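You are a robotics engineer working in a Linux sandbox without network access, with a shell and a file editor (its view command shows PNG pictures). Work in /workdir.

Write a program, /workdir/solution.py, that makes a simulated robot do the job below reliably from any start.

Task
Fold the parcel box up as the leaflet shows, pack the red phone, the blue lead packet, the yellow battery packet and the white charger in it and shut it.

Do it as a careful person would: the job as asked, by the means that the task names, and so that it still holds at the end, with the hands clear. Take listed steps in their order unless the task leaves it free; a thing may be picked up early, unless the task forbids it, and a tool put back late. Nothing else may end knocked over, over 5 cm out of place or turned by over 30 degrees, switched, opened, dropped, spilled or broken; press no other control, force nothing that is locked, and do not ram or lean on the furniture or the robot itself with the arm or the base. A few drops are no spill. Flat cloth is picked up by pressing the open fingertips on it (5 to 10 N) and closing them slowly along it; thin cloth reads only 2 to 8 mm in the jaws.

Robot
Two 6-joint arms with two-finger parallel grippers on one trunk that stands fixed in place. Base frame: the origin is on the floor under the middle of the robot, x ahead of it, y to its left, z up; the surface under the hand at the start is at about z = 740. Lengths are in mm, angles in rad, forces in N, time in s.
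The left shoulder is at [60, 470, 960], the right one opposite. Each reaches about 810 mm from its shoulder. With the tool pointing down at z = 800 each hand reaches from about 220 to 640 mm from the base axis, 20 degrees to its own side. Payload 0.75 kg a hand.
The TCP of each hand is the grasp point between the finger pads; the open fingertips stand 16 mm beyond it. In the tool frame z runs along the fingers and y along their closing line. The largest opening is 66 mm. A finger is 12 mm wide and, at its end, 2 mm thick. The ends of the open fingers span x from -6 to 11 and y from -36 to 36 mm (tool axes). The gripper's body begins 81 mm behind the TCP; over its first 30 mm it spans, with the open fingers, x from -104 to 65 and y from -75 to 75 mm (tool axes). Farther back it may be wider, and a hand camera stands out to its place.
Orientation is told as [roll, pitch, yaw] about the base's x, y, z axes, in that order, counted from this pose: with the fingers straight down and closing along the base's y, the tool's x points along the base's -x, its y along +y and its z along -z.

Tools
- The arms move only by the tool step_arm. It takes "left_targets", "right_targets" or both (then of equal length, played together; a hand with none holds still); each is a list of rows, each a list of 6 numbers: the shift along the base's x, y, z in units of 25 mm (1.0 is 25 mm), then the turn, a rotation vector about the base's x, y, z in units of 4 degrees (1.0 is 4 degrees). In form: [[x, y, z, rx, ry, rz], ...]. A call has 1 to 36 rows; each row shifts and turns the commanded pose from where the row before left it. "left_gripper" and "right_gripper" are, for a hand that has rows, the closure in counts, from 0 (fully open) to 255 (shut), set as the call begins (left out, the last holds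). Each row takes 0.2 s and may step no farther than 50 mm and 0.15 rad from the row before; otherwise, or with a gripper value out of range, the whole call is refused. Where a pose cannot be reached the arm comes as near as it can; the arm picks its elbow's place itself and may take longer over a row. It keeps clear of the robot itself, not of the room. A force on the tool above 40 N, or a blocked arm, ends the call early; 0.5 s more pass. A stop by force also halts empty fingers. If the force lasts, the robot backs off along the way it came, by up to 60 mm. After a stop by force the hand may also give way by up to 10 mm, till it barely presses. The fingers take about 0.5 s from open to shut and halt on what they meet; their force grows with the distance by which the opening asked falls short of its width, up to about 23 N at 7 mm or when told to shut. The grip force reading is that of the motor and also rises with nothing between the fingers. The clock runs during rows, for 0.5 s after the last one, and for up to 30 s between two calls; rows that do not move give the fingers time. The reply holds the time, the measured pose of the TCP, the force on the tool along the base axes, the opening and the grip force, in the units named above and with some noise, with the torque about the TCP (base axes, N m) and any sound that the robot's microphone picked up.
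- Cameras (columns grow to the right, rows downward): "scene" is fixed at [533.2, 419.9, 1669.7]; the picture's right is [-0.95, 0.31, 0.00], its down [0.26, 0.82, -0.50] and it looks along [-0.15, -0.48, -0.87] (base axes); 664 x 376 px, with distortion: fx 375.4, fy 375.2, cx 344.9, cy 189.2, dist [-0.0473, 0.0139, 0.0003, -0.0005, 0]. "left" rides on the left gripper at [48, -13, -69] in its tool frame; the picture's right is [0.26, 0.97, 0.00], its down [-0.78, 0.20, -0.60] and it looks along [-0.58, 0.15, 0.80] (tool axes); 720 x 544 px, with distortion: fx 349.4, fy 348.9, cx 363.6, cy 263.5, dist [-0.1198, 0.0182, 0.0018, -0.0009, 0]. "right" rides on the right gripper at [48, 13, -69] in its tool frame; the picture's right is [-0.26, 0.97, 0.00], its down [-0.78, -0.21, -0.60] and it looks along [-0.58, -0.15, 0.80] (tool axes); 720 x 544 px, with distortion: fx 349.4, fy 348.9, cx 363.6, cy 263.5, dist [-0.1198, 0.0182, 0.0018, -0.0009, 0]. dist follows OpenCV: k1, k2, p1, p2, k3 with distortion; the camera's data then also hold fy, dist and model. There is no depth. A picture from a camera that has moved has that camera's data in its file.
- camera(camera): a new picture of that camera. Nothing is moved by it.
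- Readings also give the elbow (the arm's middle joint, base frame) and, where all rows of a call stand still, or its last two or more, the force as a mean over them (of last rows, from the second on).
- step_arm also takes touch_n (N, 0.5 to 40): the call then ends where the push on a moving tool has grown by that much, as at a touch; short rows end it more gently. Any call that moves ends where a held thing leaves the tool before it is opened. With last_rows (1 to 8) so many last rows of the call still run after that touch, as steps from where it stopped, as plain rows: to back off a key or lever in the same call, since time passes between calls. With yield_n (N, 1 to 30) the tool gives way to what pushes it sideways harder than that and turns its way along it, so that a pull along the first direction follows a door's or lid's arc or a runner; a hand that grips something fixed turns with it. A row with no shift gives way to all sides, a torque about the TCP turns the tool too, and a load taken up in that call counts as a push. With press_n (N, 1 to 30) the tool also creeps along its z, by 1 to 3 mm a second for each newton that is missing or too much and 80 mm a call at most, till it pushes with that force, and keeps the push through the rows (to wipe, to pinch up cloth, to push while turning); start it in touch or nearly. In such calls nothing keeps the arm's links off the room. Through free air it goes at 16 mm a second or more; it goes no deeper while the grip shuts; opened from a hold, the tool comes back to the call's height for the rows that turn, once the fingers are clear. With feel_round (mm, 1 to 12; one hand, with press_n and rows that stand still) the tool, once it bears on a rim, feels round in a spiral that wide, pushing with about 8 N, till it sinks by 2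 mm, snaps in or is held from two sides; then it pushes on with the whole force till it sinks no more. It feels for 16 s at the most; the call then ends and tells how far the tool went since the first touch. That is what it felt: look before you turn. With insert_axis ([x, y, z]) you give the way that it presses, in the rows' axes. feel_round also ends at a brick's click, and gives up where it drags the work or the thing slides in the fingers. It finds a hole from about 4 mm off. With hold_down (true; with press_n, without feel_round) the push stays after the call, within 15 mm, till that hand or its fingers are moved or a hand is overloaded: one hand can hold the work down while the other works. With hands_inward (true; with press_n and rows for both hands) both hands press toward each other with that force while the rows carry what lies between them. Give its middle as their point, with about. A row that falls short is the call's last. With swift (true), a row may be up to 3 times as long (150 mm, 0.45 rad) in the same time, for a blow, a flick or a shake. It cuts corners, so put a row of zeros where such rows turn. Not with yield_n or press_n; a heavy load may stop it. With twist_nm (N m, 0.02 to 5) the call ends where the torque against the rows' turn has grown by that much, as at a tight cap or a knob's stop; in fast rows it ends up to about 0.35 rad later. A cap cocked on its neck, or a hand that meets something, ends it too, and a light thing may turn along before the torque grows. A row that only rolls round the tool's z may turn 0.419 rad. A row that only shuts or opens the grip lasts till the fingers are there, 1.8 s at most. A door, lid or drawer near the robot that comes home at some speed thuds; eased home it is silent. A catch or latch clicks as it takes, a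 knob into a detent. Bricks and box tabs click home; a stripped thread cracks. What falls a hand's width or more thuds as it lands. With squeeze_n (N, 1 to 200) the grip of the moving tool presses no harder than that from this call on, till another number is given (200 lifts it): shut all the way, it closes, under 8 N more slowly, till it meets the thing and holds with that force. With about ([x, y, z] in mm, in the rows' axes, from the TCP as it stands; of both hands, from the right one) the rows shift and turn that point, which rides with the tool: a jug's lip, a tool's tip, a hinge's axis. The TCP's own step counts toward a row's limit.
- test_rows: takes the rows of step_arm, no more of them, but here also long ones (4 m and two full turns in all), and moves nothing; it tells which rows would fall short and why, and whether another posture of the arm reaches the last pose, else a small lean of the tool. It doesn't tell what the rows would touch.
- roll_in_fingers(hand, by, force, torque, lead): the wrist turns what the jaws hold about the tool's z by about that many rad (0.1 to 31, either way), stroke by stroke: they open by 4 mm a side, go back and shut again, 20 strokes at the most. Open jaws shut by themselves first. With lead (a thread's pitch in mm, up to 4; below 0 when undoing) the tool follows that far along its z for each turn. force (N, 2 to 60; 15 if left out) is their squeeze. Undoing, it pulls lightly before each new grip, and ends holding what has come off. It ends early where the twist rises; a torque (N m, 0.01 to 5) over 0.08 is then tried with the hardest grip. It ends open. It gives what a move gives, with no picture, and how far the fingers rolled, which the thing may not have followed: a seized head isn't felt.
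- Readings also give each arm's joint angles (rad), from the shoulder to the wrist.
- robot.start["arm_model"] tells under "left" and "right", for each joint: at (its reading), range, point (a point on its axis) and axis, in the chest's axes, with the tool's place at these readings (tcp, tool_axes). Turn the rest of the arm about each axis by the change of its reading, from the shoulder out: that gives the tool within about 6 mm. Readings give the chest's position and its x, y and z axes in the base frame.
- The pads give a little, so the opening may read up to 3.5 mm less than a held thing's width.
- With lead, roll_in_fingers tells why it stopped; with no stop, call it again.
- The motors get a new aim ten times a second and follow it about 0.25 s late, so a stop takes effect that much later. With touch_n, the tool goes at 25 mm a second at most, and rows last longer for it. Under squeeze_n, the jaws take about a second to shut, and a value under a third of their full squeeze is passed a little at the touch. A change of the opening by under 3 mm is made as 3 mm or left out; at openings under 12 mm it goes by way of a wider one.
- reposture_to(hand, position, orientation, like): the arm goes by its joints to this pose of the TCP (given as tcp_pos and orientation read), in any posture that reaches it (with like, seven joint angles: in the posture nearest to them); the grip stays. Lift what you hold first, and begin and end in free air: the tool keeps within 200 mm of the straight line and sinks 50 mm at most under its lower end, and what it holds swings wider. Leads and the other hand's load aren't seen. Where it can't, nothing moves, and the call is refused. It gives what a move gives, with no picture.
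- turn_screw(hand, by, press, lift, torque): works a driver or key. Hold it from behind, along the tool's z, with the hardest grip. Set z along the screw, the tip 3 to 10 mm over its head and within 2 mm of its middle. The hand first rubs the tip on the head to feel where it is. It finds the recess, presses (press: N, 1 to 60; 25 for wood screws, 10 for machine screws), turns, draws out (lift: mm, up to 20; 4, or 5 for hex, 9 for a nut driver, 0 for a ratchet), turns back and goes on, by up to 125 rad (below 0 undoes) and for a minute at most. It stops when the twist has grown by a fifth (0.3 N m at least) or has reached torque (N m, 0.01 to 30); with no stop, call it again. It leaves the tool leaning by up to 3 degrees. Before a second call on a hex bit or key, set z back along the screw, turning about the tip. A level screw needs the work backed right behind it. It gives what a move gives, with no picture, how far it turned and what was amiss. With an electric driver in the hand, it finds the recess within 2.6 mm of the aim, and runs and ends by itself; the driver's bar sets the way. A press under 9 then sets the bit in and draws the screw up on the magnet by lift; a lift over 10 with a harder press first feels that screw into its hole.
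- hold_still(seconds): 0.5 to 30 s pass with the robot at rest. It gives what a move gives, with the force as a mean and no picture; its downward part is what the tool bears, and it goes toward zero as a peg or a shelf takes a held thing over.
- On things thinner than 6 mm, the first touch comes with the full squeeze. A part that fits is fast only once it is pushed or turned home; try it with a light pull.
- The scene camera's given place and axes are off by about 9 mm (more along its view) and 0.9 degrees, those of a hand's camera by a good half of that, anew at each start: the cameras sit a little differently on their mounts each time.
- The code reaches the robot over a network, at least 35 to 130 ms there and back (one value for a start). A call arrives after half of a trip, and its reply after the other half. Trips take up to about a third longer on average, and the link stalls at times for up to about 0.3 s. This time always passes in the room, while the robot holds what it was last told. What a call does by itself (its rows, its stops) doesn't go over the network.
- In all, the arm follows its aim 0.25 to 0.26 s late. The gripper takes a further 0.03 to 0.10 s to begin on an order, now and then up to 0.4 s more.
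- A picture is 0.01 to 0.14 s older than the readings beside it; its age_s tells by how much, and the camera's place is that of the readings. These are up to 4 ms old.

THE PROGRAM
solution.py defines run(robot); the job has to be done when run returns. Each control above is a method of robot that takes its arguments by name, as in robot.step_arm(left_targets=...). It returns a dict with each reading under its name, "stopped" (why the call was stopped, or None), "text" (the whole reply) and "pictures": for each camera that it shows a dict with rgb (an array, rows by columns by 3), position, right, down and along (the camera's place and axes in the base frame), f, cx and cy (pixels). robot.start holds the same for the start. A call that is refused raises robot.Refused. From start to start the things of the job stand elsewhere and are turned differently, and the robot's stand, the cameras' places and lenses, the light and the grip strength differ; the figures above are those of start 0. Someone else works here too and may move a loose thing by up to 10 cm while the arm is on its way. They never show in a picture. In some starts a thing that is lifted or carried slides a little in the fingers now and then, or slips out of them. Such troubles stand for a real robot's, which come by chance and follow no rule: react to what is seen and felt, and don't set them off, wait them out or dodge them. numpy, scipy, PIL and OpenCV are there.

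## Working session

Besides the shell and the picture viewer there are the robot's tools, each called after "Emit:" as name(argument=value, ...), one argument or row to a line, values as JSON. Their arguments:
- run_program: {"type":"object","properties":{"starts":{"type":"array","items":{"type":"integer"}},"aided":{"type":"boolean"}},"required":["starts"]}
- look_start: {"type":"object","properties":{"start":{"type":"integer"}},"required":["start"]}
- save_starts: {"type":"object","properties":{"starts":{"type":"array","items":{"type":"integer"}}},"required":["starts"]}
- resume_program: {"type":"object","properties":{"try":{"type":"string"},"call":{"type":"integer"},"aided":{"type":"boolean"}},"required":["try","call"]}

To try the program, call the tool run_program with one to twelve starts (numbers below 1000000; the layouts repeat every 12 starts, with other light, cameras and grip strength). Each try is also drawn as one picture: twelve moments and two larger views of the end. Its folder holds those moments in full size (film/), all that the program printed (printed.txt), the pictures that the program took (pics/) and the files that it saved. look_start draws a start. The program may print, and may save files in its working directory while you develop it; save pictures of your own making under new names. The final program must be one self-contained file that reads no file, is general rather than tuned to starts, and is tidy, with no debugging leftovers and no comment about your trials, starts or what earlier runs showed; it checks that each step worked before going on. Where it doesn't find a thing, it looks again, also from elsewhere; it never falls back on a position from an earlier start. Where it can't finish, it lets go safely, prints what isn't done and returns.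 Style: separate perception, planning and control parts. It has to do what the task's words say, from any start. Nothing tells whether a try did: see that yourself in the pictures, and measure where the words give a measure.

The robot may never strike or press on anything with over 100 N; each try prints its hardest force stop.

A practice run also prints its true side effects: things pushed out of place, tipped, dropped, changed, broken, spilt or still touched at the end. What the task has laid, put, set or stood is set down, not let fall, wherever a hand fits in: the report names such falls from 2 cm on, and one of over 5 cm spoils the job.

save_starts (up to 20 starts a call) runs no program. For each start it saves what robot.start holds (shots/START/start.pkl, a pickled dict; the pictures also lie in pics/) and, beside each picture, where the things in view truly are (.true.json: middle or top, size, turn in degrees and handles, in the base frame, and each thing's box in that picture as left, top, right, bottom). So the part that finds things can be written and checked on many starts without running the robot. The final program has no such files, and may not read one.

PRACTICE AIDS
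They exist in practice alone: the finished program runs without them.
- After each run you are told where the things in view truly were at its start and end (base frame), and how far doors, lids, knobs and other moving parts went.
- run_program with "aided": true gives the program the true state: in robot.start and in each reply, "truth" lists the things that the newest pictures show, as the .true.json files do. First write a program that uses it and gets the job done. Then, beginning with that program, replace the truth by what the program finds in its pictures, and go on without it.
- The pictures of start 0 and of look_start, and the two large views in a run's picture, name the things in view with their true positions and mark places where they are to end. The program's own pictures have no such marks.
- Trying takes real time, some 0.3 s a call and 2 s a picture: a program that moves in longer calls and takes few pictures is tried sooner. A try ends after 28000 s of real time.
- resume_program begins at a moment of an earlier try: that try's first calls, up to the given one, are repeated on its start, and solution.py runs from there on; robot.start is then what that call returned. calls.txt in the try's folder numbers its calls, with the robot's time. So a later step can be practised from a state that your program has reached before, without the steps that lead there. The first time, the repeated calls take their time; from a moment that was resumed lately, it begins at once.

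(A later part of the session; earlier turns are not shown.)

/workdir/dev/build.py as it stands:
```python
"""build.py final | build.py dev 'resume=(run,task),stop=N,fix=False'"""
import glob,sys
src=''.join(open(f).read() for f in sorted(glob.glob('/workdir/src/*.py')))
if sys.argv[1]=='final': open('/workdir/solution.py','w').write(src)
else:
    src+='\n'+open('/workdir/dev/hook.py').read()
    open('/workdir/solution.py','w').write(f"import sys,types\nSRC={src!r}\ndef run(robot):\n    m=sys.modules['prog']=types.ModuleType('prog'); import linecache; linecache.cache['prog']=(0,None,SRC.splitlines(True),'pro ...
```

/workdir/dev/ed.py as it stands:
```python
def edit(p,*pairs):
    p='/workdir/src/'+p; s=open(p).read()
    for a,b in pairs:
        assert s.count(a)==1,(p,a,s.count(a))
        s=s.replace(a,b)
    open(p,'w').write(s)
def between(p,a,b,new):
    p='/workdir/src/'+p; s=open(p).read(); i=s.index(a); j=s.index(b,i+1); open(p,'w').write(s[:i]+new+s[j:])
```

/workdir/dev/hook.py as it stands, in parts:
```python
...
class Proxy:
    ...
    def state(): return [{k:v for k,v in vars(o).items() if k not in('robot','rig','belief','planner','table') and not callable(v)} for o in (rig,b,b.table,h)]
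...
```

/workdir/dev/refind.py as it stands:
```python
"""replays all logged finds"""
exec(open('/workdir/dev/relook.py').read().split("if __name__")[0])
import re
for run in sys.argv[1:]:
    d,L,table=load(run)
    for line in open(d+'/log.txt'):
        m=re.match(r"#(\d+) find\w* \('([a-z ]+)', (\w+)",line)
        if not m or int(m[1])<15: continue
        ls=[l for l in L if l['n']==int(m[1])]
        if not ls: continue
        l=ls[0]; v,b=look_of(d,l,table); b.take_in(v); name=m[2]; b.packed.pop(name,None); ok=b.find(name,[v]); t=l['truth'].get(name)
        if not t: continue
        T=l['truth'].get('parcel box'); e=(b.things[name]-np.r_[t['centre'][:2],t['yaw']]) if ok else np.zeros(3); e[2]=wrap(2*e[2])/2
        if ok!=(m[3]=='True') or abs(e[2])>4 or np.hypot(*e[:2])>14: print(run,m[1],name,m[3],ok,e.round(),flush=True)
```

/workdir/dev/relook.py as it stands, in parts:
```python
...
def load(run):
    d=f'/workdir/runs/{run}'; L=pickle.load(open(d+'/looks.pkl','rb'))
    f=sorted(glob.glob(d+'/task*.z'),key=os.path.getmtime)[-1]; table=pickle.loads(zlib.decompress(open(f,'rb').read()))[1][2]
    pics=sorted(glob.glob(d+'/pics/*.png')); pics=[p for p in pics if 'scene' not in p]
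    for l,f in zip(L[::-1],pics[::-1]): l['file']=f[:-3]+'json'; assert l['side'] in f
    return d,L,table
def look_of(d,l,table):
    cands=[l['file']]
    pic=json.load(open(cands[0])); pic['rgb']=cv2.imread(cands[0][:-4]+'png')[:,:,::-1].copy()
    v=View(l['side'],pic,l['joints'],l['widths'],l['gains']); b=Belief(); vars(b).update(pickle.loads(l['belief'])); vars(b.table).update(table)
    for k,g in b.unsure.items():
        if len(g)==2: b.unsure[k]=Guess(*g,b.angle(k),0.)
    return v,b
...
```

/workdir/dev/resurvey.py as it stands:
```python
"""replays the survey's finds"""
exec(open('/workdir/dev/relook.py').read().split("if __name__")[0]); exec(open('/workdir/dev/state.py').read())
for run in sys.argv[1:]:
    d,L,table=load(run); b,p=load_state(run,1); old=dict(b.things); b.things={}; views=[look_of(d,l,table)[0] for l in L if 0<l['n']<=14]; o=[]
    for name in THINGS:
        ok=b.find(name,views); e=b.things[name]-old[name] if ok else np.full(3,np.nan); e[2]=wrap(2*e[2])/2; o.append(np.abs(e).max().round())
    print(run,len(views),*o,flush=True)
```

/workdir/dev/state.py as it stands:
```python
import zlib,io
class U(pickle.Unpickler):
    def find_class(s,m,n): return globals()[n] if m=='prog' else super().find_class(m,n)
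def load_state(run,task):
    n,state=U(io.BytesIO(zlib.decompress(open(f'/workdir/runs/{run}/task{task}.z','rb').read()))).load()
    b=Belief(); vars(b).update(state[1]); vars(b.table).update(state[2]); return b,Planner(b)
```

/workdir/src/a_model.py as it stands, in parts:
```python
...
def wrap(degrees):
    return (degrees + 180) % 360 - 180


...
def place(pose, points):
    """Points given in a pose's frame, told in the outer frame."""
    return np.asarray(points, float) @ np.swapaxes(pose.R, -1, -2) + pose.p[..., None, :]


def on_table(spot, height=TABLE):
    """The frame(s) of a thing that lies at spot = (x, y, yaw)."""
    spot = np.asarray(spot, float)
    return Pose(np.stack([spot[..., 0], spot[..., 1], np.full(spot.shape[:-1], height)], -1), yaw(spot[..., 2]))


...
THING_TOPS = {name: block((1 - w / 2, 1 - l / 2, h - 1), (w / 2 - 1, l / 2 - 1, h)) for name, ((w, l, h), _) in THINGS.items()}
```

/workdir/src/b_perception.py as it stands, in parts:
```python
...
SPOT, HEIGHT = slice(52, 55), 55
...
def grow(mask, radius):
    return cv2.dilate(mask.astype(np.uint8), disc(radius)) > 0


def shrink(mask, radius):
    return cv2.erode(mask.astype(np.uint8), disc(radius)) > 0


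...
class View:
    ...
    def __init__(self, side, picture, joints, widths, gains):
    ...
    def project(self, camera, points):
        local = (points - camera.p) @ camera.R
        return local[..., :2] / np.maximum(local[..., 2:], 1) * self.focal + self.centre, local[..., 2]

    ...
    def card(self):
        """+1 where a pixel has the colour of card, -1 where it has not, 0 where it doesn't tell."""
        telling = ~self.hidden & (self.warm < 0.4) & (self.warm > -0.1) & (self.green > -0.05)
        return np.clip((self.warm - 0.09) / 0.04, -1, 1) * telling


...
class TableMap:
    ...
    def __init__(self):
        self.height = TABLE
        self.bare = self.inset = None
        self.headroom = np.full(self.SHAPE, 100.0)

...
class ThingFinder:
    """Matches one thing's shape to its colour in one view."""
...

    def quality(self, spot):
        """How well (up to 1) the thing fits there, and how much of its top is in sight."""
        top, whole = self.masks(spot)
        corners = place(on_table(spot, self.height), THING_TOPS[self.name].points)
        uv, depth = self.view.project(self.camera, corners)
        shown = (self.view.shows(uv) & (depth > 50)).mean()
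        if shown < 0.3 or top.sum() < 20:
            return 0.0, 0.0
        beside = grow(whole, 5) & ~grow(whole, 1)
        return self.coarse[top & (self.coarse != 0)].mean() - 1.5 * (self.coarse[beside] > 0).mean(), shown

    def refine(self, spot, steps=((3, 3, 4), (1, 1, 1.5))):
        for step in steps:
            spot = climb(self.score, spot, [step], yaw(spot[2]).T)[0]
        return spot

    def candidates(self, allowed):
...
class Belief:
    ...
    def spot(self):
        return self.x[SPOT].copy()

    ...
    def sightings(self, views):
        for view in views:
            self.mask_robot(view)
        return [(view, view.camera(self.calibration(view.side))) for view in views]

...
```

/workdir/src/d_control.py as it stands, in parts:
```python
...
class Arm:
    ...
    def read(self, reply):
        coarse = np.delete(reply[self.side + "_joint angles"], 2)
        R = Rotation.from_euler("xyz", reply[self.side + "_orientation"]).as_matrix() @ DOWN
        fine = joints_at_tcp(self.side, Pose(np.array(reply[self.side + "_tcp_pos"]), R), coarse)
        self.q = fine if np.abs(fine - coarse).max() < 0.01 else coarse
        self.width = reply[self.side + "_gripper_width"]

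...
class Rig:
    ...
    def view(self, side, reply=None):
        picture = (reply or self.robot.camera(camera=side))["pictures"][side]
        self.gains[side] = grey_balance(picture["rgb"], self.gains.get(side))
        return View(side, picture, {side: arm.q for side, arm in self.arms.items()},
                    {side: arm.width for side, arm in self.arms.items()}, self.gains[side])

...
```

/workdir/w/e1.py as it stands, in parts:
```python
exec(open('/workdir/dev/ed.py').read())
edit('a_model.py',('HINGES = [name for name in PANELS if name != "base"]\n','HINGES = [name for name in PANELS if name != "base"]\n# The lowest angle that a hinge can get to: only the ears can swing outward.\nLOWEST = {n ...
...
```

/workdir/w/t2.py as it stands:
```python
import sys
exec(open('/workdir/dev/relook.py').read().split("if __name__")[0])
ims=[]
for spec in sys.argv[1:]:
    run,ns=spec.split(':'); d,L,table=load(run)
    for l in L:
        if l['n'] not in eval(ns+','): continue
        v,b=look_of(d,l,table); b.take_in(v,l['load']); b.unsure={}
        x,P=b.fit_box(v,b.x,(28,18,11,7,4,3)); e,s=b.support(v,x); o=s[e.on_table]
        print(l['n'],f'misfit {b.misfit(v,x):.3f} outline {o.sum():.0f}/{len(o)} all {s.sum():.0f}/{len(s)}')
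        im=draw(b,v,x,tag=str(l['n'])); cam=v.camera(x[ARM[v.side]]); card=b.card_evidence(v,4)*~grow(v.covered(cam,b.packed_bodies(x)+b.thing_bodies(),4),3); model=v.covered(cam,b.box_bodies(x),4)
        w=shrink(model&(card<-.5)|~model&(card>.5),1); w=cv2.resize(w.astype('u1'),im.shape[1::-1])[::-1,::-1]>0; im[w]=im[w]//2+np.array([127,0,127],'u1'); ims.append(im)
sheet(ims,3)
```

```bash
cd /workdir && sed -n 1,288p src/b_perception.py
```

```text
# ======================================================================================
# Perception
# ======================================================================================

ARM = {"left": slice(0, 26), "right": slice(26, 52)}
SPOT, HEIGHT = slice(52, 55), 55
HINGE = {name: 56 + k for k, name in enumerate(HINGES)}
STATE_SIZE = 56 + len(HINGES)


def sample(image, uv):
    return ndimage.map_coordinates(image, [uv[..., 1], uv[..., 0]], order=1, mode="nearest")


def disc(radius):
    return cv2.getStructuringElement(cv2.MORPH_ELLIPSE, (2 * radius + 1, 2 * radius + 1))


def grow(mask, radius):
    return cv2.dilate(mask.astype(np.uint8), disc(radius)) > 0


def shrink(mask, radius):
    return cv2.erode(mask.astype(np.uint8), disc(radius)) > 0


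def signed_distance(mask):
    """How far each cell lies within the mask; below zero outside it."""
    return ndimage.distance_transform_edt(mask) - ndimage.distance_transform_edt(~mask)


def grey_balance(rgb, gains=None):
    """Channel gains that make the table, the commonest near-grey in a picture, neutral."""
    pixels = cv2.blur(rgb, (5, 5))[::5, ::5].reshape(-1, 3).astype(float) + 1
    pixels = pixels[(pixels.mean(1) > 60) & (pixels.max(1) < 245)]
    tint = np.log(pixels[:, [0, 2]] / pixels[:, [1]])
    if gains is None:
        counts, xs, ys = np.histogram2d(*tint.T, bins=25, range=[[-0.15, 0.2], [-0.2, 0.15]])
        i, j = np.unravel_index(ndimage.gaussian_filter(counts, 1).argmax(), counts.shape)
        centre = np.array([xs[i], ys[j]])
    else:
        centre = -np.log(gains[[0, 2]])
    for _ in range(3):
        near = np.linalg.norm(tint - centre, axis=1) < 0.04
        if near.mean() > 0.1:
            centre = tint[near].mean(0)
    return np.exp(-np.array([centre[0], 0, centre[1]]))


class View:
    """A hand camera's picture, free of distortion and colour cast, with the posture it was taken in."""

    BORDER = 50

    def __init__(self, side, picture, joints, widths, gains):
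        self.side, self.joints, self.widths = side, joints, widths
        axes = np.array([picture["right"], picture["down"], picture["along"]], float).T
        tip = tip_pose(side, joints[side])
        self.mount = Pose(tip.R.T @ (np.array(picture["position"]) - tip.p), tip.R.T @ turn(turn_vector(axes)))
        self.focal = np.array([picture["f"], picture.get("fy", picture["f"])])
        self.centre = np.array([picture["cx"], picture["cy"]]) + self.BORDER
        self.shape = tuple(n + 2 * self.BORDER for n in picture["rgb"].shape[:2])
        lens = [np.array([[self.focal[0], 0, self.centre[0] - b], [0, self.focal[1], self.centre[1] - b], [0, 0, 1]])
                for b in (self.BORDER, 0)]
        maps = cv2.initUndistortRectifyMap(lens[0], np.array(picture.get("dist", [0.0] * 5)), None, lens[1],
                                           self.shape[::-1], cv2.CV_32FC1)
        rgb = cv2.remap(picture["rgb"].astype("f4"), *maps, cv2.INTER_LINEAR, borderMode=cv2.BORDER_REPLICATE)
        self.framed = cv2.remap(np.ones(picture["rgb"].shape[:2], np.uint8), *maps, cv2.INTER_NEAREST) > 0
        red, green, blue = np.moveaxis(cv2.GaussianBlur(rgb, (0, 0), 0.8) * gains.astype("f4"), 2, 0)
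        total = red + green + blue + 12
        self.light = np.log(total)
        self.warm = (red - blue) / total
        self.green = (green - (red + blue) / 2) / total
        self.hidden = ~self.framed

    def camera(self, calibration):
        mount = compose(self.mount, Pose(calibration[CAMERA], turn(calibration[CAMERA_TURN])))
        return compose(tip_pose(self.side, self.joints[self.side], calibration), mount)

    def project(self, camera, points):
        local = (points - camera.p) @ camera.R
        return local[..., :2] / np.maximum(local[..., 2:], 1) * self.focal + self.centre, local[..., 2]

    def rays(self, camera, uv):
        """The pixels' rays, scaled so that a length along them is a depth."""
        return np.concatenate([(uv - self.centre) / self.focal, np.ones(uv.shape[:-1] + (1,))], -1) @ camera.R.T

    def covered(self, camera, bodies, step=1):
        """The pixels, each step-th of them, that the bodies cover."""
        mask = np.zeros((-(-self.shape[0] // step), -(-self.shape[1] // step)), np.uint8)
        for solid, pose in bodies:
            corners = place(pose, solid.corners)
            uv, depth = self.project(camera, corners)
            if depth.min() < 10:
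                cuts = [a + (b - a) * (da - 10) / (da - db) for a, da in zip(corners, depth)
                        for b, db in zip(corners, depth) if da >= 10 > db]
                uv = self.project(camera, np.array([*corners[depth >= 10], *cuts]).reshape(-1, 3))[0]
            if len(uv) > 2:
                cv2.fillConvexPoly(mask, cv2.convexHull((uv * (8 / step)).astype(np.int32)), 1, shift=3)
        return mask > 0

    def shows(self, uv, mask=None):
        """Whether the pixels lie in the picture and clear of the robot (or in the given mask)."""
        u, v = np.rint(uv[..., 0]).astype(int), np.rint(uv[..., 1]).astype(int)
        inside = (u >= 0) & (v >= 0) & (u < self.shape[1]) & (v < self.shape[0])
        return inside & (~self.hidden if mask is None else mask)[v * inside, u * inside]

    def card(self):
        """+1 where a pixel has the colour of card, -1 where it has not, 0 where it doesn't tell."""
        telling = ~self.hidden & (self.warm < 0.4) & (self.warm > -0.1) & (self.green > -0.05)
        return np.clip((self.warm - 0.09) / 0.04, -1, 1) * telling


Edges = namedtuple("Edges", "points owner edge uv normal depth on_table")


def trace_edges(view, camera, bodies, owners, table):
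    """Points on the visible outlines of the bodies numbered in owners; on_table marks those seen against it."""
    eyes = [(camera.p - pose.p) @ pose.R for _, pose in bodies]
    found = []
    for k in owners:
        solid, pose = bodies[k]
        keep = solid.outline(eyes[k])
        points = place(pose, solid.points[keep])
        uv, depth = view.project(camera, points)
        along = view.project(camera, points + 0.5 * solid.tangents[keep] @ pose.R.T)[0] - uv
        inward = view.project(camera, points + 0.01 * (place(pose, solid.corners).mean(0) - points))[0] - uv
        normal = along[:, ::-1] * [1, -1] / (np.linalg.norm(along, axis=1, keepdims=True) + 1e-9)
        normal *= -np.sign((normal * inward).sum(1, keepdims=True))
        found.append((points, np.full(len(uv), k), 1024 * k + solid.edges[keep], uv, normal, depth))
    points, owner, edge, uv, normal, depth = map(np.concatenate, zip(*found))
    keep = (depth > 30) & view.shows(uv + 3 * normal) & view.shows(uv - 3 * normal)
    points, owner, edge, uv, normal, depth = (a[keep] for a in (points, owner, edge, uv, normal, depth))
    rays = view.rays(camera, np.concatenate([uv + k * normal for k in (-2.5, 1, 5)]))
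    nearest = np.min([solid.hit(eye, rays @ pose.R) for (solid, pose), eye in zip(bodies, eyes)], 0)
    inner, outer, farther = nearest.reshape(3, -1)
    clear = np.isinf(outer) & np.isinf(farther)
    keep = (inner > depth - 12) & (clear | (np.minimum(outer, farther) > depth + 8))
    clear &= table.lies_behind(camera.p, rays[2 * len(uv):])
    return Edges(*(a[keep] for a in (points, owner, edge, uv, normal, depth, clear)))


def edge_profiles(view, edges, reach):
    """Offsets along each edge point's normal, and how much of an edge the picture shows at them."""
    offsets = np.arange(-reach - 3, reach + 4)
    across = edges.uv[:, None] + offsets[:, None] * edges.normal[:, None]
    grid = across + np.arange(-4, 5, 2)[:, None, None, None] * (edges.normal[:, None, ::-1] * [1, -1])
    light, warm = (ndimage.gaussian_filter1d(sample(image, grid), 1.0, axis=2, order=1)
                   for image in (view.light, view.warm))
    against_table = -warm.mean(0) / 0.012
    against_any = 0.6 * np.hypot(light.mean(0) / 0.02, warm.mean(0) / 0.012) + 0.4 * np.abs(light).mean(0) / 0.02
    strength = np.where(edges.on_table[:, None], against_table, against_any)
    return offsets, strength * view.shows(across) * (np.abs(offsets) <= reach)


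def best_offsets(offsets, strength, spread):
    """Where each profile peaks, nearer peaks being preferred, and how high."""
    rows = np.arange(len(strength))
    rank = np.sqrt(np.maximum(strength, 0)) * np.exp(-0.5 * (offsets / spread[:, None]) ** 2)
    rank[:, 1:-1] *= (strength[:, 1:-1] >= strength[:, 2:]) & (strength[:, 1:-1] >= strength[:, :-2])
    k = np.clip(rank.argmax(1), 1, len(offsets) - 2)
    a, b, c = strength[rows, k - 1], strength[rows, k], strength[rows, k + 1]
    return offsets[k] + np.clip(0.5 * (a - c) / np.minimum(a - 2 * b + c, -1e-6), -1, 1), b


def climb(score, spot, steps, directions=np.eye(3)):
    """Pattern search for the best spot near the given one."""
    spot = np.array(spot, float)
    best = score(spot)
    for step in steps:
        moves = np.concatenate([directions, -directions]) * step
        for _ in range(12):
            scores = [score(spot + move) for move in moves]
            if max(scores) <= best:
                break
            best, spot = max(scores), spot + moves[np.argmax(scores)]
    return spot, best


def distinct(candidates, apart, count):
    """The first so many candidates that differ from each earlier one by more than apart in some figure."""
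    kept = []
    for candidate in candidates:
        if len(kept) < count and all((np.abs(candidate - other) > apart).any() for other in kept):
            kept.append(candidate)
    return kept


class TableMap:
    """Where the bare table top has been seen, and what has to be taken to stand elsewhere."""

    CELL, LOW, SHAPE = 5.0, np.array([50.0, -800.0]), (170, 320)

    def __init__(self):
        self.height = TABLE
        self.bare = self.inset = None
        self.headroom = np.full(self.SHAPE, 100.0)

    def cells(self):
        xy = self.LOW + self.CELL * np.stack(np.indices(self.SHAPE), -1)
        return np.concatenate([xy, np.full(self.SHAPE + (1,), self.height)], -1)

    def index(self, points):
        return np.clip(np.rint((points[..., :2] - self.LOW) / self.CELL), 0, np.array(self.SHAPE) - 1).astype(int)

    def at(self, grid, points):
        index = self.index(points)
        return grid[index[..., 0], index[..., 1]]

    def lies_behind(self, eye, rays):
        if self.bare is None:
            return np.ones(rays.shape[:-1], bool)
        reach = (self.height - eye[2]) / np.minimum(rays[..., 2:], -1e-3)
        return self.at(self.bare, eye + reach * rays)

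    def under(self, bodies):
        mask = np.zeros(self.SHAPE, np.uint8)
        for solid, pose in bodies:
            corners = (place(pose, solid.corners)[:, 1::-1] - self.LOW[::-1]) / self.CELL
            cv2.fillConvexPoly(mask, cv2.convexHull((corners * 8).astype(np.int32)), 1, shift=3)
        return mask > 0

    def survey(self, sightings, blank, things, height):
        """Spreads out from the blank over all that is smooth and grey in the (view, camera) sightings."""
        self.height = height
        cells, known = self.cells(), self.under(blank)
        patches = []
        for view, camera in sightings:
            uv, depth = view.project(camera, cells)
            seen = view.shows(uv) & (depth > 50) & (np.linalg.norm(cells - camera.p, axis=-1) < 800)
            labels = ndimage.label(plain_grey(view))[0]
            patches.append(seen * labels[tuple(np.rint(uv[..., ::-1] * seen[..., None]).astype(int).transpose(2, 0, 1))])
        bare = np.zeros(self.SHAPE, bool)
        seeds = grow(known, 3) & ~grow(known, 1)
        for _ in range(4):
            for patch in patches:
                hits, sizes = np.bincount(patch[seeds], minlength=patch.max() + 1), np.bincount(patch.ravel())
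                bare |= (patch > 0) & ((hits > 15) & ((hits > 0.15 * sizes) | (hits > 60)))[patch]
            seeds |= shrink(bare, 1)
        filled = shrink(grow(bare | known | grow(self.under(things), 2), 3), 3)
        islands = ndimage.label(filled)[0]
        island = islands == np.bincount(islands[known]).argmax()
        hull = cv2.convexHull(np.argwhere(grow(shrink(island & bare, 6), 6))[:, ::-1].astype(np.int32))
        self.bare = island & (cv2.fillConvexPoly(np.zeros(self.SHAPE, np.uint8), hull, 1) > 0)
        self.inset = signed_distance(self.bare) * self.CELL
        blocked = ~self.bare & (np.cumsum(shrink(self.bare, 4), 0) > 0) | ~self.bare.any(0) & (cells[..., 0] > 350)
        self.headroom = signed_distance(~blocked) * self.CELL

    def clearance(self, points):
        """How far points are from what stands beyond the bare table, taken to be low at its rim and to rise."""
        beside, above = self.at(self.headroom, points), points[..., 2] - self.height
        return np.maximum(beside, np.maximum((above - 80 + 2 * np.minimum(beside, 0)) / 2.2, above - 300))


def plain_grey(view):
    light = cv2.GaussianBlur(view.light, (0, 0), 1.2)
    slope = np.hypot(*np.gradient(light))
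    warm, green = (cv2.GaussianBlur(image, (0, 0), 2) for image in (view.warm, view.green))
    grey = (np.abs(warm - 0.005) < 0.045) & (np.abs(green) < 0.022) & ~view.hidden
    return shrink(grey & (slope < 0.018), 1)


def thing_colour(view, name):
    """+1 where a pixel has the thing's colour, -1 where it has not, 0 where it doesn't tell."""
    if name == "white charger":
        grey = (np.abs(view.warm - 0.01) < 0.08) & (np.abs(view.green) < 0.03) & ~view.hidden
        ground = grey | (view.card() > 0)
        around = [cv2.blur(image.astype("f4"), (151, 151)) for image in (view.light * ground, ground)]
        excess = view.light - around[0] / np.maximum(around[1], 1e-3)
        evidence = np.where(grey, np.clip((excess - 0.09) / 0.06, -1, 1), -1)
    elif name == "blue lead packet":
        evidence = np.clip((-view.warm - 0.08) / 0.05, -1, 1)
    elif name == "yellow battery packet":
        evidence = np.clip(np.minimum(view.warm - 0.2, view.green - 0.05) / 0.03, -1, 1)
    else:
        faint = ndimage.label(shrink(grow((view.warm > 0.02) & (view.green < -0.016 - 0.2 * view.warm), 2), 2))[0]
        strong = np.bincount(faint[(view.warm > 0.13) & (view.green < -0.08)], minlength=faint.max() + 1)
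        evidence = np.where((faint > 0) & (strong > 30)[faint], 1.0, -1.0)
    filled = np.zeros(view.shape, np.uint8)
    blobs = shrink(grow((evidence > 0.3) & ~view.hidden, 2), 2).astype(np.uint8)
    outlines = cv2.findContours(blobs, cv2.RETR_EXTERNAL, cv2.CHAIN_APPROX_SIMPLE)[0]
    for outline in outlines:
        cv2.fillConvexPoly(filled, cv2.convexHull(outline), 1)
    return np.where(filled, 1.0, evidence) * ~view.hidden
```

```bash
cd /workdir && cat > w/e.py <<'EOF'
exec(open('/workdir/dev/ed.py').read())
edit('b_perception.py',("""        beside = grow(whole, 5) & ~grow(whole, 1)
        return self.coarse""","""        beside = grow(whole, 5) & ~grow(whole, 1)
        if self.name == "white charger" and self.contrast(top, beside) < 0.18:
            return 0.0, shown
        return self.coarse"""),
("""    def quality(self, spot):
""","""    def contrast(self, top, beside):
        \"\"\"By how much the pixels in top are brighter than most of those beside it.\"\"\"
        light, seen = self.view.light[::2, ::2], ~self.view.hidden[::2, ::2]
        if not (top & seen).any() or not (beside & seen).any():
            return 0.0
        return np.median(light[top & seen]) - np.percentile(light[beside & seen], 80)

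    def quality(self, spot):
"""))
EOF
python w/e.py && python dev/build.py final && ls runs | tail -40 | tr '\n' ' '
(OMP_NUM_THREADS=1 python dev/resurvey.py $(cd runs; ls -d 072_start*) > w/r1.txt 2>&1 &
OMP_NUM_THREADS=1 python dev/resurvey.py $(cd runs; ls -d 075_start*) > w/r2.txt 2>&1 ; wait); cat w/r1.txt w/r2.txt
```

```text
072_start12 072_start13 072_start14 072_start15 072_start16 072_start17 072_start18 072_start19 072_start20 072_start21 072_start22 072_start23 073_start24 073_start25 073_start26 073_start27 073_start28 073_start29 073_start30 073_start31 073_start32 073_start33 073_start34 073_start35 074_start24 074_start29 074_start34 075_start36 075_start37 075_start38 075_start39 075_start40 075_start41 075_start42 075_start43 075_start44 075_start45 075_start46 075_start47 076_start43 072_start12 7 2.0 0.0 5.0 2.0
072_start13 7 0.0 2.0 2.0 2.0
072_start14 7 0.0 1.0 1.0 2.0
072_start15 7 1.0 1.0 2.0 2.0
072_start16 7 0.0 2.0 1.0 2.0
072_start17 7 2.0 0.0 2.0 3.0
072_start18 7 0.0 0.0 1.0 0.0
072_start19 7 1.0 2.0 2.0 1.0
072_start20 7 2.0 2.0 0.0 4.0
072_start21 7 5.0 1.0 4.0 3.0
072_start22 7 2.0 2.0 2.0 2.0
072_start23 7 0.0 2.0 2.0 3.0
075_start36 7 0.0 0.0 0.0 0.0
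075_start37 7 1.0 3.0 0.0 2.0
075_start38 7 0.0 1.0 0.0 2.0
075_start39 7 0.0 0.0 0.0 0.0
075_start40 7 0.0 2.0 0.0 1.0
075_start41 7 2.0 0.0 0.0 2.0
075_start42 7 0.0 0.0 0.0 2.0
075_start43 7 1.0 0.0 0.0 2.0
075_start44 7 5.0 2.0 0.0 nan
075_start45 7 1.0 0.0 0.0 2.0
075_start46 7 0.0 2.0 0.0 2.0
075_start47 7 2.0 0.0 0.0 0.0
```

```bash
cd /workdir && grep -n "white" runs/075_start44/log.txt | cut -c1-250 | head -20; grep "075_start44" w/v.txt | head -30; cat dev/t2.py; (OMP_NUM_THREADS=1 python dev/refind.py $(cd runs; ls -d 072_start*) > w/r1.txt 2>&1 &
OMP_NUM_THREADS=1 python dev/refind.py $(cd runs; ls -d 075_start*) > w/r2.txt 2>&1 ; wait); cat w/r1.txt w/r2.txt
```

```text
5:#14 find ('white charger', True, array([  208., -1709.,   140.]), None, ([275.0, 238.0, 752.0], -142.0, 0))
319:#355 TROUBLE no hand can take the white charger
321:#358 find ('white charger', True, array([274., 239.,  38.]), None, ([275.0, 238.0, 752.0], -142.0, 0))
322:#360 find ('white charger', True, array([277., 236.,  38.]), None, ([275.0, 238.0, 752.0], -142.0, 0))
331:FORCED DROP white charger [-18.   5.  15.]
335:#371 find ('white charger', True, array([475.,  45., 180.]), None, ([474.0, 44.0, 755.0], -1.0, 0))
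075_start44 2 0 0.64 0.9 0.31 -0.01 -0.03 161.1
075_start44 2 0 0.66 0.9 0.35 -0.0 -0.02 161.72
075_start44 6 0 0.87 1.0 0.02 -0.03 -0.06 157.39
075_start44 6 0 0.87 1.0 -0.04 -0.12 -0.14 159.01
075_start44 8 0 0.59 1.0 -0.02 -0.13 -0.16 122.5
075_start44 8 0 0.68 0.5 0.21 0.04 0.01 121.04
075_start44 8 0 0.83 0.6 0.23 0.18 0.17 158.02
075_start44 12 0 0.89 0.45 0.27 0.07 0.06 124.91
075_start44 12 0 0.7 0.85 0.08 0.03 0.02 127.95
075_start44 14 1 0.94 1.0 0.58 0.47 0.43 256.02
075_start44 14 0 0.58 1.0 0.02 -0.01 -0.02 160.63
075_start44 358 0 0.95 0.3 1.27 1.19 1.17 173.46
075_start44 358 1 0.95 0.85 0.64 0.51 0.47 229.85
075_start44 358 0 0.6 1.0 0.02 -0.01 -0.01 141.1
075_start44 358 0 0.52 1.0 0.02 -0.01 -0.02 157.23
075_start44 360 0 0.59 0.75 0.25 -0.19 -0.26 115.15
075_start44 360 1 0.98 1.0 0.65 0.58 0.54 232.11
075_start44 371 0 0.54 0.55 0.39 0.34 -0.0 191.17
075_start44 371 0 0.59 1.0 0.6 0.51 0.2 175.31
075_start44 371 1 0.98 0.65 0.98 0.82 0.44 205.72
075_start44 371 0 0.84 0.42 0.02 -0.05 -0.08 111.74
exec(open('/workdir/dev/relook.py').read().split("if __name__")[0])
ims=[]
for run,n,name in eval(sys.argv[1]):
    d,L,table=load(run); l=[l for l in L if l['n']==n][0]; v,b=look_of(d,l,table); b.take_in(v); t=l['truth'].get(name)
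    cam=v.camera(b.calibration(v.side)); f=ThingFinder(name,v,cam,b.x[HEIGHT]); im=np.ascontiguousarray(np.dstack([np.clip(np.exp(v.light)/3*k,0,255) for k in (1-1.5*v.warm,1+2*v.green,1+1.5*v.warm)]).astype('u1'))
    ev=(np.dstack([f.evidence<0,f.evidence>0,f.evidence==0])*120).astype('u1')
    cands=list(f.candidates(lambda p:True)); print(run,n,b.things.get(name),t and (t['centre'],t['yaw']),[(c.round(),np.round(f.quality(c),2),f.score(c)) for c in cands])
    for c,col in [(c,(255,255,255)) for c in [b.things.get(name)] if c is not None]+[(c,(0,255,255)) for c in cands]:
        uv=v.project(cam,place(on_table(c,b.x[HEIGHT]),THING_TOPS[name].corners))[0]
        for i in (im,ev): cv2.polylines(i,[cv2.convexHull(uv.astype('i4'))],1,col,1)
    ims+= [im,ev]
cv2.imwrite('w/a.png',cv2.resize(np.hstack([np.vstack(ims[k:k+2]) for k in range(0,len(ims),2)]),None,fx=.5,fy=.5,interpolation=cv2.INTER_AREA))
075_start37 269 red phone False True [-5.  3.  1.]
075_start42 283 red phone False True [ 4. -2. -1.]
075_start42 292 red phone True False [0. 0. 0.]
075_start43 269 red phone False True [1. 9. 2.]
075_start43 276 red phone False True [ 2. 11.  1.]
075_start43 290 red phone False True [ 3. 10.  2.]
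075_start43 304 red phone False True [ 3. 10.  2.]
075_start43 318 red phone False True [ 3. 10.  2.]
075_start43 329 red phone True True [ 3. 11.  6.]
075_start43 332 red phone False True [ 3. 10.  2.]
075_start43 346 red phone False True [ 4. 10.  2.]
075_start43 360 red phone False True [ 4. 10.  2.]
075_start43 374 red phone False True [ 4. 10.  2.]
075_start43 388 red phone False True [ 3. 10.  2.]
075_start43 402 red phone False True [ 3. 10.  2.]
075_start43 416 red phone False True [ 3. 10.  1.]
075_start47 271 red phone True False [0. 0. 0.]
```

```bash
cd /workdir && cat > dev/t7.py <<'EOF'
exec(open('/workdir/dev/relook.py').read().split("if __name__")[0]); exec(open('/workdir/dev/state.py').read())
run=sys.argv[1]; name=sys.argv[2]
d,L,table=load(run); b,p=load_state(run,1); b.things={}; ls=[l for l in L if 0<l['n']<=14]; views=[look_of(d,l,table)[0] for l in ls]
t=[l['truth'][name] for l in L if name in l['truth']][0]; spot=np.r_[t['centre'][:2],t['yaw']]
ims=[]
for l,(v,cam) in zip(ls,b.sightings(views)):
    f=ThingFinder(name,v,cam,b.x[HEIGHT]); r=f.refine(spot); print(l['n'],v.side,l['truth'].get(name,{}).get('centre'),np.round(f.quality(spot),2),r.round(),np.round(f.quality(r),2))
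    im=np.ascontiguousarray(np.dstack([np.clip(np.exp(v.light)/3*k,0,255) for k in (1-1.5*v.warm,1+2*v.green,1+1.5*v.warm)]).astype('u1')); im[v.hidden]//=2
    uv=v.project(cam,place(on_table(r,b.x[HEIGHT]),THING_TOPS[name].corners))[0]; cv2.polylines(im,[cv2.convexHull(uv.astype('i4'))],1,(0,255,255),1); ims.append(im)
ims+=[ims[0]*0]*(-len(ims)%4)
cv2.imwrite('w/a.png',cv2.resize(np.vstack([np.hstack(ims[k:k+4]) for k in range(0,len(ims),4)]),None,fx=.5,fy=.5,interpolation=cv2.INTER_AREA))
EOF
python dev/t7.py 075_start44 "white charger"; grep -n "def find" -A 40 src/b_perception.py | sed -n '25,90p'
```

```text
2 right [275.0, 238.0, 752.0] [0. 0.] [ 275.  238. -142.] [0. 0.]
4 right [275.0, 238.0, 752.0] [0.4 1. ] [ 298.  255. -130.] [0. 1.]
6 right [275.0, 238.0, 752.0] [0. 0.] [ 275.  238. -142.] [0. 0.]
8 left [275.0, 238.0, 752.0] [0. 0.] [ 275.  238. -142.] [0. 0.]
10 left [275.0, 238.0, 752.0] [-0.1  1. ] [ 266.  250. -142.] [-0.1  1. ]
12 left [275.0, 238.0, 752.0] [0. 0.] [ 275.  238. -142.] [0. 0.]
14 left [275.0, 238.0, 752.0] [0.9 1. ] [ 276.  235. -142.] [0.9 1. ]
368-Guess = namedtuple("Guess", "low high angle credit")
369-
370-
371-class Belief:
372-    """A Gaussian estimate of both arms' calibration, the box's place and its hinge angles."""
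373-
374-    def __init__(self):
375-        self.x = np.zeros(STATE_SIZE)
376-        self.x[HEIGHT] = TABLE
377-        self.P = np.diag(np.r_[CALIBRATION_SIGMA, CALIBRATION_SIGMA, 30, 30, 8, 3, [0.3] * len(HINGES)] ** 2)
378-        self.postures = {}
379-        self.table = TableMap()
380-        self.things, self.packed, self.last_seen = {}, {}, {}
381-        self.unsure = {}
382-
383-    @property
384-    def spot(self):
--
683:    def find_blank(self, views):
684-        """Looks for the flat blank anywhere before the robot; returns how many edge points bear it out."""
685-        self.x[SPOT] = 420, -60, 180
686-        for view in views:
687-            self.mask_robot(view)
688-        prior, results = (self.x.copy(), self.P.copy()), []
689-
690-        def go_through(x, P, count):
691-            self.x, self.P, self.postures, total = x.copy(), P.copy(), {}, 0
692-            shown = [len(self.support(view, x)[1]) for view in views]
693-            for k in np.argsort(shown)[::-1][:count]:
694-                if shown[k] > 15:
695-                    self.take_in(views[k])
696-                    total += self.update(views[k], True)
697-            return total, self.x, self.P
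698-
699-        richest = sorted(views, key=lambda view: (view.card() > 0).sum())[-4:]
700-        for spot in self.search_spots(richest, range(-180, 181, 60), range(-180, 180, 20), 3):
701-            prior[0][SPOT] = spot
702-            results.append(go_through(*prior, 4))
703-        x = max(results, key=lambda result: result[0])[1]
704-        return go_through(x, prior[1] * 0.5, len(views))[0]
705-
706-    def sightings(self, views):
707-        for view in views:
708-            self.mask_robot(view)
709-        return [(view, view.camera(self.calibration(view.side))) for view in views]
710-
711-    def map_table(self, views):
712-        self.table.survey(self.sightings(views), self.box_bodies(), self.thing_bodies(), self.x[HEIGHT])
713-
714:    def find(self, name, views):
715-        """Looks for a loose thing on the table or on the floor of the box; returns whether it was seen."""
716-        others, sightings, expected = self.other_bodies(name), self.sightings(views), self.things.get(name)
717-
718-        def allowed(point):
719-            free = all(solid.distance((point * [1, 1, 0] + [0, 0, pose.p[2]] - pose.p) @ pose.R) > 8 for solid, pose in others)
720-            return free and self.table.at(self.table.inset, point) > -50
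721-
722-        spot = find_thing(name, sightings, self.x[HEIGHT], allowed, expected)
723-        if spot is not None and self.in_box(spot):
724-            spot = find_thing(name, sightings, self.x[HEIGHT] + CARD, allowed, spot)
725-        if spot is not None:
726-            before = self.things.get(name, spot)[2]
727-            self.things[name] = np.r_[spot[:2], before + wrap(2 * (spot[2] - before)) / 2]
728-        return spot is not None
```

View /workdir/w/a.png

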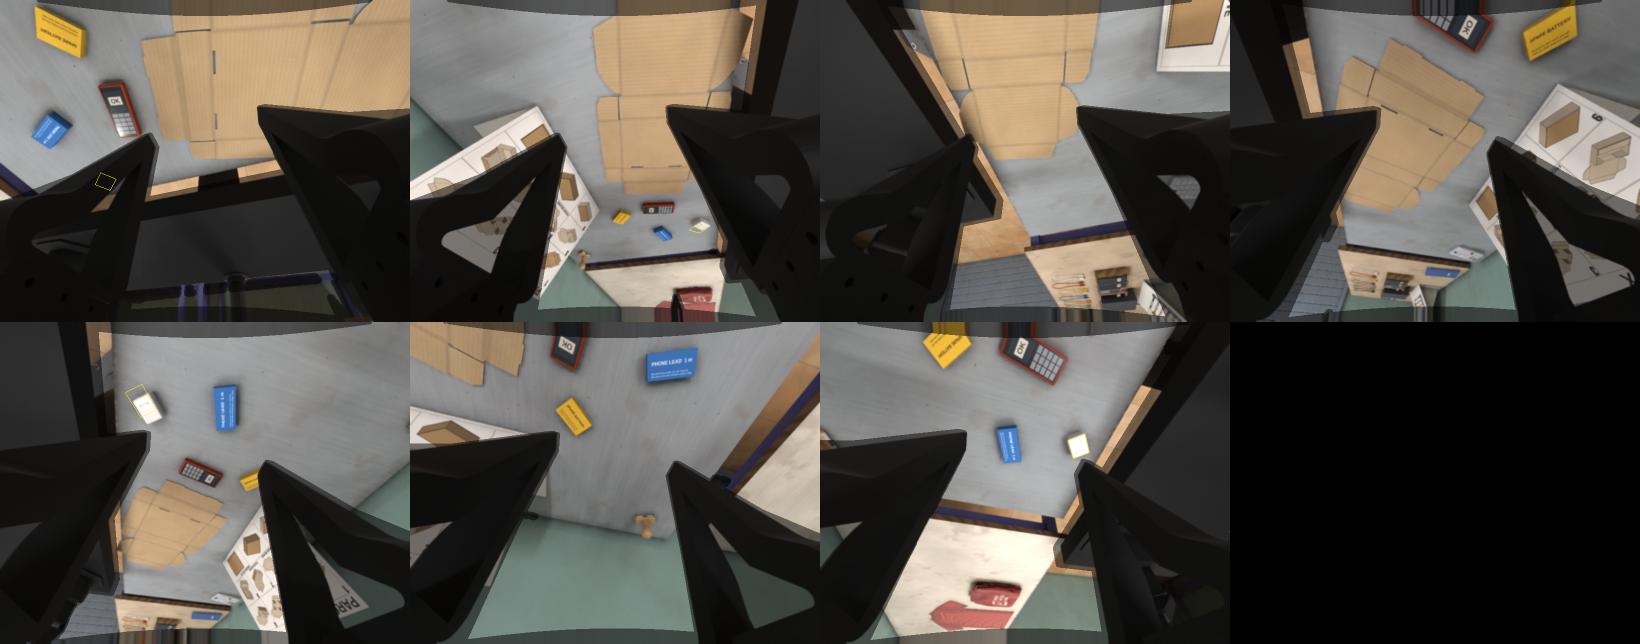

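```bash
cd /workdir && python dev/t2.py "[('075_start44',10,'white charger'),('075_start44',4,'white charger'),('075_start44',371,'white charger')]" | cut -c1-600
```

```text
075_start44 10 None ([275.0, 238.0, 752.0], -142.0) [(array([ 515., -550.,  120.]), array([0., 1.]), np.float32(65.48285)), (array([ 724., -642.,   76.]), array([0.8, 1. ]), np.float32(73.58365)), (array([ 653., -964.,  134.]), array([0., 1.]), np.float32(62.2))]
075_start44 4 None ([275.0, 238.0, 752.0], -142.0) [(array([296., 108., 120.]), array([0., 1.]), np.float32(40.132782)), (array([292., 252.,  60.]), array([0., 1.]), np.float32(152.73694))]
075_start44 371 None ([474.0, 44.0, 755.0], -1.0) [(array([642.,  34.,  30.]), array([0.5, 0.6]), np.float32(2265.9)), (array([557.,  21.,   0.]), array([0., 1.]), np.float32(2083.7964)), (array([361.,   3., 180.]), array([0.6, 1. ]), np.float32(2095.376)), (array([475.,  45., 181.]), array([1. , 0.7]), np.float32(1564.2828)), (array([242.,  32., 136.]), array([0. , 0.6]), np.float32(406.56604)), (array([542.,  98., 154.]), array([0. , 0.4]), np.float32(767.1829))]
```

View /workdir/w/a.png

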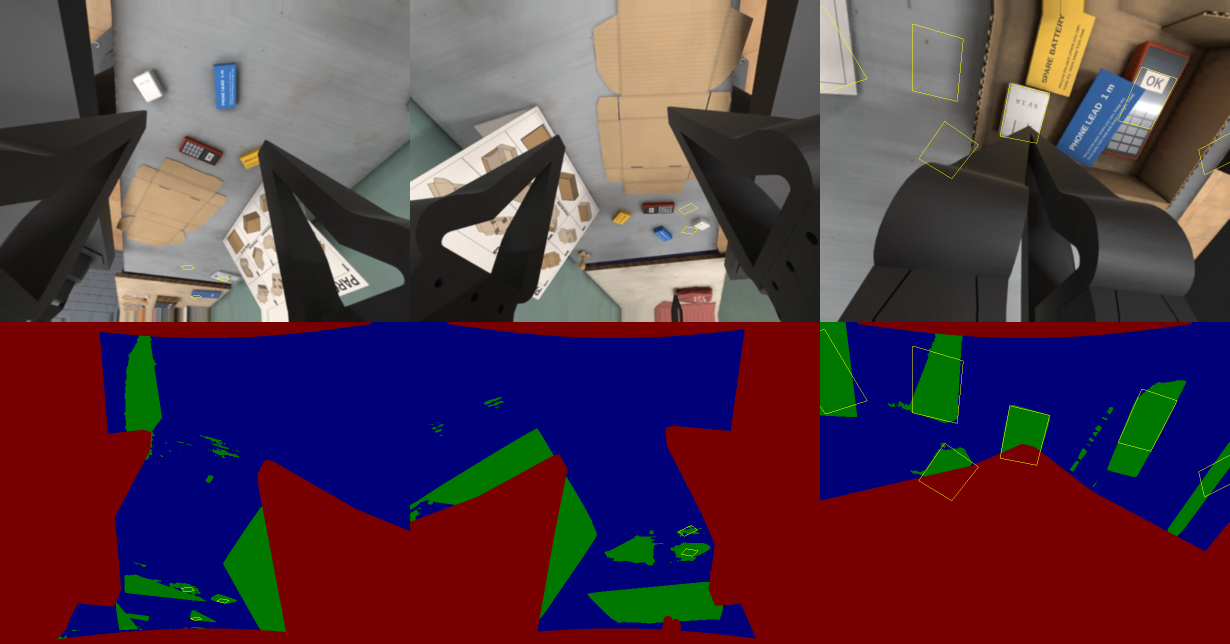

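```bash
cd /workdir && cat > dev/t8.py <<'EOF'
exec(open('/workdir/dev/relook.py').read().split("if __name__")[0]); exec(open('/workdir/dev/state.py').read())
import re
name='white charger'
def variant(kind,thr,soft):
    def thing_colour(view,name):
        grey = (np.abs(view.warm - 0.01) < 0.08) & (np.abs(view.green) < 0.03) & ~view.hidden
        ground = grey | (view.card() > 0)
        around = [cv2.blur(image.astype("f4"), (151, 151)) for image in (view.light * ground, ground)]
        level = around[0] / np.maximum(around[1], 1e-3)
        if kind=='two':
            ground=ground&(view.light>level-0.2)
            around = [cv2.blur(image.astype("f4"), (151, 151)) for image in (view.light * ground, ground)]
            level = around[0] / np.maximum(around[1], 1e-3)
        evidence = np.where(grey, np.clip((view.light-level - thr) / soft, -1, 1), -1)
        filled = np.zeros(view.shape, np.uint8)
        blobs = shrink(grow((evidence > 0.3) & ~view.hidden, 2), 2).astype(np.uint8)
        for outline in cv2.findContours(blobs, cv2.RETR_EXTERNAL, cv2.CHAIN_APPROX_SIMPLE)[0]:
            cv2.fillConvexPoly(filled, cv2.convexHull(outline), 1)
        return np.where(filled, 1.0, evidence) * ~view.hidden
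    return thing_colour
V=[('one',.09,.06),('one',.16,.06),('two',.09,.06),('two',.14,.06),('two',.19,.06)]
G=ThingFinder.__init__.__globals__
for run in sys.argv[1:]:
    d,L,table=load(run); ns={int(m[1]) for m in (re.match(r"#(\d+) find\w* \('white",x) for x in open(d+'/log.txt')) if m}; b1=load_state(run,1)[0]
    t0=[l['truth'][name] for l in L if name in l['truth']][0]
    for l in L:
        if not(0<l['n']<=14 or l['n'] in ns): continue
        v,b=look_of(d,l,table)
        if l['n']<=14: b=b1
        t=l['truth'].get(name,t0); (v,cam),=b.sightings([v]); o=[]; spot=np.r_[t['centre'][:2],t['yaw']]
        for k,var in enumerate(V):
            G['thing_colour']=variant(*var)
            f=ThingFinder(name,v,cam,b.x[HEIGHT])
            if k==0:
                sh=f.quality(spot)[1]
                if sh<.6: break
            cs=[(c,f.quality(c)[0]) for c in f.candidates(lambda p:np.hypot(*(p[:2]-spot[:2]))<60)]
            cs=[(q,np.hypot(*(c-spot)[:2]),abs(wrap(2*(c[2]-spot[2]))/2)) for c,q in cs]
            o+=list(max(cs,default=(0,99,99)))
        if o: print(run,l['n'],round(sh,2),int(np.hypot(*(cam.p[:2]-spot[:2]))),*np.round(o,2),flush=True)
EOF
(OMP_NUM_THREADS=1 python dev/t8.py $(cd runs; ls -d 072_start*) > w/r1.txt 2>&1 &
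OMP_NUM_THREADS=1 python dev/t8.py $(cd runs; ls -d 075_start*) > w/r2.txt 2>&1 ; wait); cat w/r1.txt w/r2.txt > w/r.txt; python - <<'EOF'
import numpy as np
R=[l.split() for l in open('/workdir/w/r.txt')]
A=np.array([[float(x) for x in r[1:]] for r in R]); X=A[:,3:].reshape(len(A),-1,3)
for m,nm in ((A[:,0]<=14,'survey'),(A[:,0]>14,'close')):
    print(nm,m.sum())
    for k in range(X.shape[1]):
        ok=(X[m,k,0]>.5)&(X[m,k,1]<25); print(k,ok.sum(),X[m,k,0][ok].mean().round(3),np.percentile(X[m,k,1][ok],(50,90)).round(1),np.percentile(X[m,k,2][ok],(50,90,97)).round(1))
for r,x in zip(R,X):
    if float(r[1])>14 and (x[:,0].min()<.7 or x[:,2].max()>6): print(*r)
EOF
```

```text
survey 96
0 79 0.93 [ 5.7 10.1] [1.  3.1 6. ]
1 94 0.914 [5.8 9.5] [ 1.   5.9 14.3]
2 92 0.915 [5.6 9. ] [ 1.   3.5 12.3]
3 95 0.899 [5.4 8.7] [1.5 6.  9.1]
4 92 0.85 [5.7 8.9] [ 1.5  5.4 27.5]
close 50
0 50 0.977 [4.6 8.1] [0.5 1.6 2.3]
1 50 0.962 [4.6 8.2] [0.5 1.  1.5]
2 50 0.849 [4.6 8.3] [0.5 2.1 3.3]
3 45 0.822 [4.6 8.4] [0.5 2.8 3.5]
4 32 0.828 [5.1 8.5] [0.8 2.5 3.1]
072_start12 74 1.0 9 0.96 3.64 1.0 0.91 3.74 1.0 0.91 3.95 0.5 0.84 4.15 1.0 0.53 4.73 2.5
072_start12 411 1.0 47 0.98 6.33 0.0 0.96 6.15 1.5 0.96 6.16 0.0 0.93 6.11 1.5 0.67 5.64 1.5
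072_start12 423 1.0 47 0.99 4.03 1.0 0.98 4.0 1.0 0.68 5.06 2.5 0.59 5.61 3.5 0.49 6.09 1.0
072_start13 321 1.0 44 0.98 8.58 2.5 0.98 8.62 1.0 0.62 8.93 1.0 0.48 8.27 5.0 0.41 8.78 5.0
072_start14 391 1.0 56 0.99 4.65 0.5 0.98 4.63 0.5 0.87 4.5 2.0 0.82 4.53 2.0 0.69 4.36 2.0
072_start15 355 1.0 48 0.99 3.71 0.5 0.99 2.82 0.5 0.91 3.61 0.5 0.86 3.61 1.0 0.68 3.6 3.0
072_start16 335 1.0 37 0.98 5.59 1.0 0.98 5.53 1.0 0.72 4.87 1.0 0.61 4.85 0.5 0.49 4.65 1.0
072_start17 369 1.0 31 0.98 2.52 0.5 0.97 1.52 1.0 0.73 2.17 0.5 0.62 1.37 3.0 0.23 2.16 1.0
072_start18 329 1.0 53 0.99 4.6 1.0 0.99 4.63 1.0 0.73 4.76 0.5 0.58 4.58 0.5 0.28 4.01 5.0
072_start19 301 1.0 22 0.98 9.85 2.5 0.97 9.78 1.0 0.85 9.74 1.0 0.76 8.98 2.5 0.58 9.17 2.5
072_start21 317 1.0 31 0.98 2.94 1.5 0.94 2.98 1.5 0.97 2.99 1.5 0.93 2.93 1.5 0.0 99.0 99.0
072_start21 328 1.0 41 0.98 4.06 0.5 0.98 3.99 0.5 0.75 3.34 1.5 0.64 3.46 4.5 0.48 3.41 3.0
072_start22 365 1.0 45 0.99 1.25 0.0 0.98 1.3 0.0 0.54 2.23 1.0 0.43 1.84 1.5 0.23 10.11 88.5
072_start23 322 1.0 37 0.99 2.83 0.5 0.99 2.93 1.0 0.84 3.64 1.0 0.72 4.26 1.0 0.58 3.59 1.0
075_start36 69 1.0 12 0.95 5.21 1.0 0.91 5.31 1.0 0.9 5.53 0.5 0.76 5.24 0.5 0.5 4.99 1.0
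075_start36 401 1.0 7 0.99 6.5 0.5 0.99 6.54 0.5 0.59 6.35 1.0 0.44 6.97 1.0 -0.13 11.75 87.5
075_start37 337 1.0 28 0.98 7.54 1.0 0.98 7.53 1.0 0.65 8.35 5.0 0.58 8.81 3.5 0.31 7.6 5.0
075_start38 407 1.0 41 0.98 5.34 1.0 0.98 5.99 0.5 0.67 5.61 2.0 0.54 4.75 0.5 0.22 4.94 0.5
075_start39 343 1.0 30 0.99 4.09 0.0 0.98 4.07 0.0 0.85 4.67 0.0 0.77 4.76 1.5 0.67 5.37 4.0
075_start40 350 1.0 48 0.99 5.47 2.0 0.98 5.37 0.5 0.66 3.79 3.0 0.55 3.83 1.5 0.41 4.61 0.5
075_start41 362 1.0 53 0.98 1.26 0.0 0.98 1.19 0.0 0.56 1.45 2.0 0.44 1.61 2.0 0.32 2.21 0.5
075_start42 356 1.0 44 0.99 5.24 0.5 0.98 5.21 0.5 0.66 4.65 0.5 0.58 4.23 3.5 0.39 4.27 0.5
075_start45 330 1.0 36 0.98 4.45 0.0 0.97 4.36 0.0 0.66 4.3 0.0 0.53 4.18 0.0 0.32 3.57 1.5
075_start46 351 1.0 45 0.99 0.99 0.5 0.98 0.38 1.0 0.65 0.99 1.0 0.5 1.15 0.0 0.31 2.63 3.5
075_start47 335 1.0 26 0.98 3.26 0.5 0.98 3.33 0.5 0.63 4.35 3.0 0.52 4.5 1.5 0.19 4.41 1.0
```

```bash
cd /workdir && sed -i 's/np.clip((excess - 0.09) \/ 0.06/np.clip((excess - 0.15) \/ 0.06/' src/b_perception.py && python dev/build.py final && 
(OMP_NUM_THREADS=1 python dev/resurvey.py $(cd runs; ls -d 072_start*) > w/r1.txt 2>&1 &
OMP_NUM_THREADS=1 python dev/resurvey.py $(cd runs; ls -d 075_start*) > w/r2.txt 2>&1 ; wait); cat w/r1.txt w/r2.txt | awk '{printf "%s:%s  ", $1,$6}'; (OMP_NUM_THREADS=1 python dev/refind.py $(cd runs; ls -d 072_start*) > w/r1.txt 2>&1 &
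OMP_NUM_THREADS=1 python dev/refind.py $(cd runs; ls -d 075_start*) > w/r2.txt 2>&1 ; wait); echo; cat w/r1.txt w/r2.txt | grep -v phone
```

```text
072_start12:2.0  072_start13:2.0  072_start14:2.0  072_start15:2.0  072_start16:4.0  072_start17:2.0  072_start18:0.0  072_start19:2.0  072_start20:4.0  072_start21:3.0  072_start22:2.0  072_start23:2.0  075_start36:1.0  075_start37:3.0  075_start38:1.0  075_start39:0.0  075_start40:1.0  075_start41:2.0  075_start42:2.0  075_start43:3.0  075_start44:1945.0  075_start45:2.0  075_start46:2.0  075_start47:2.0  
```

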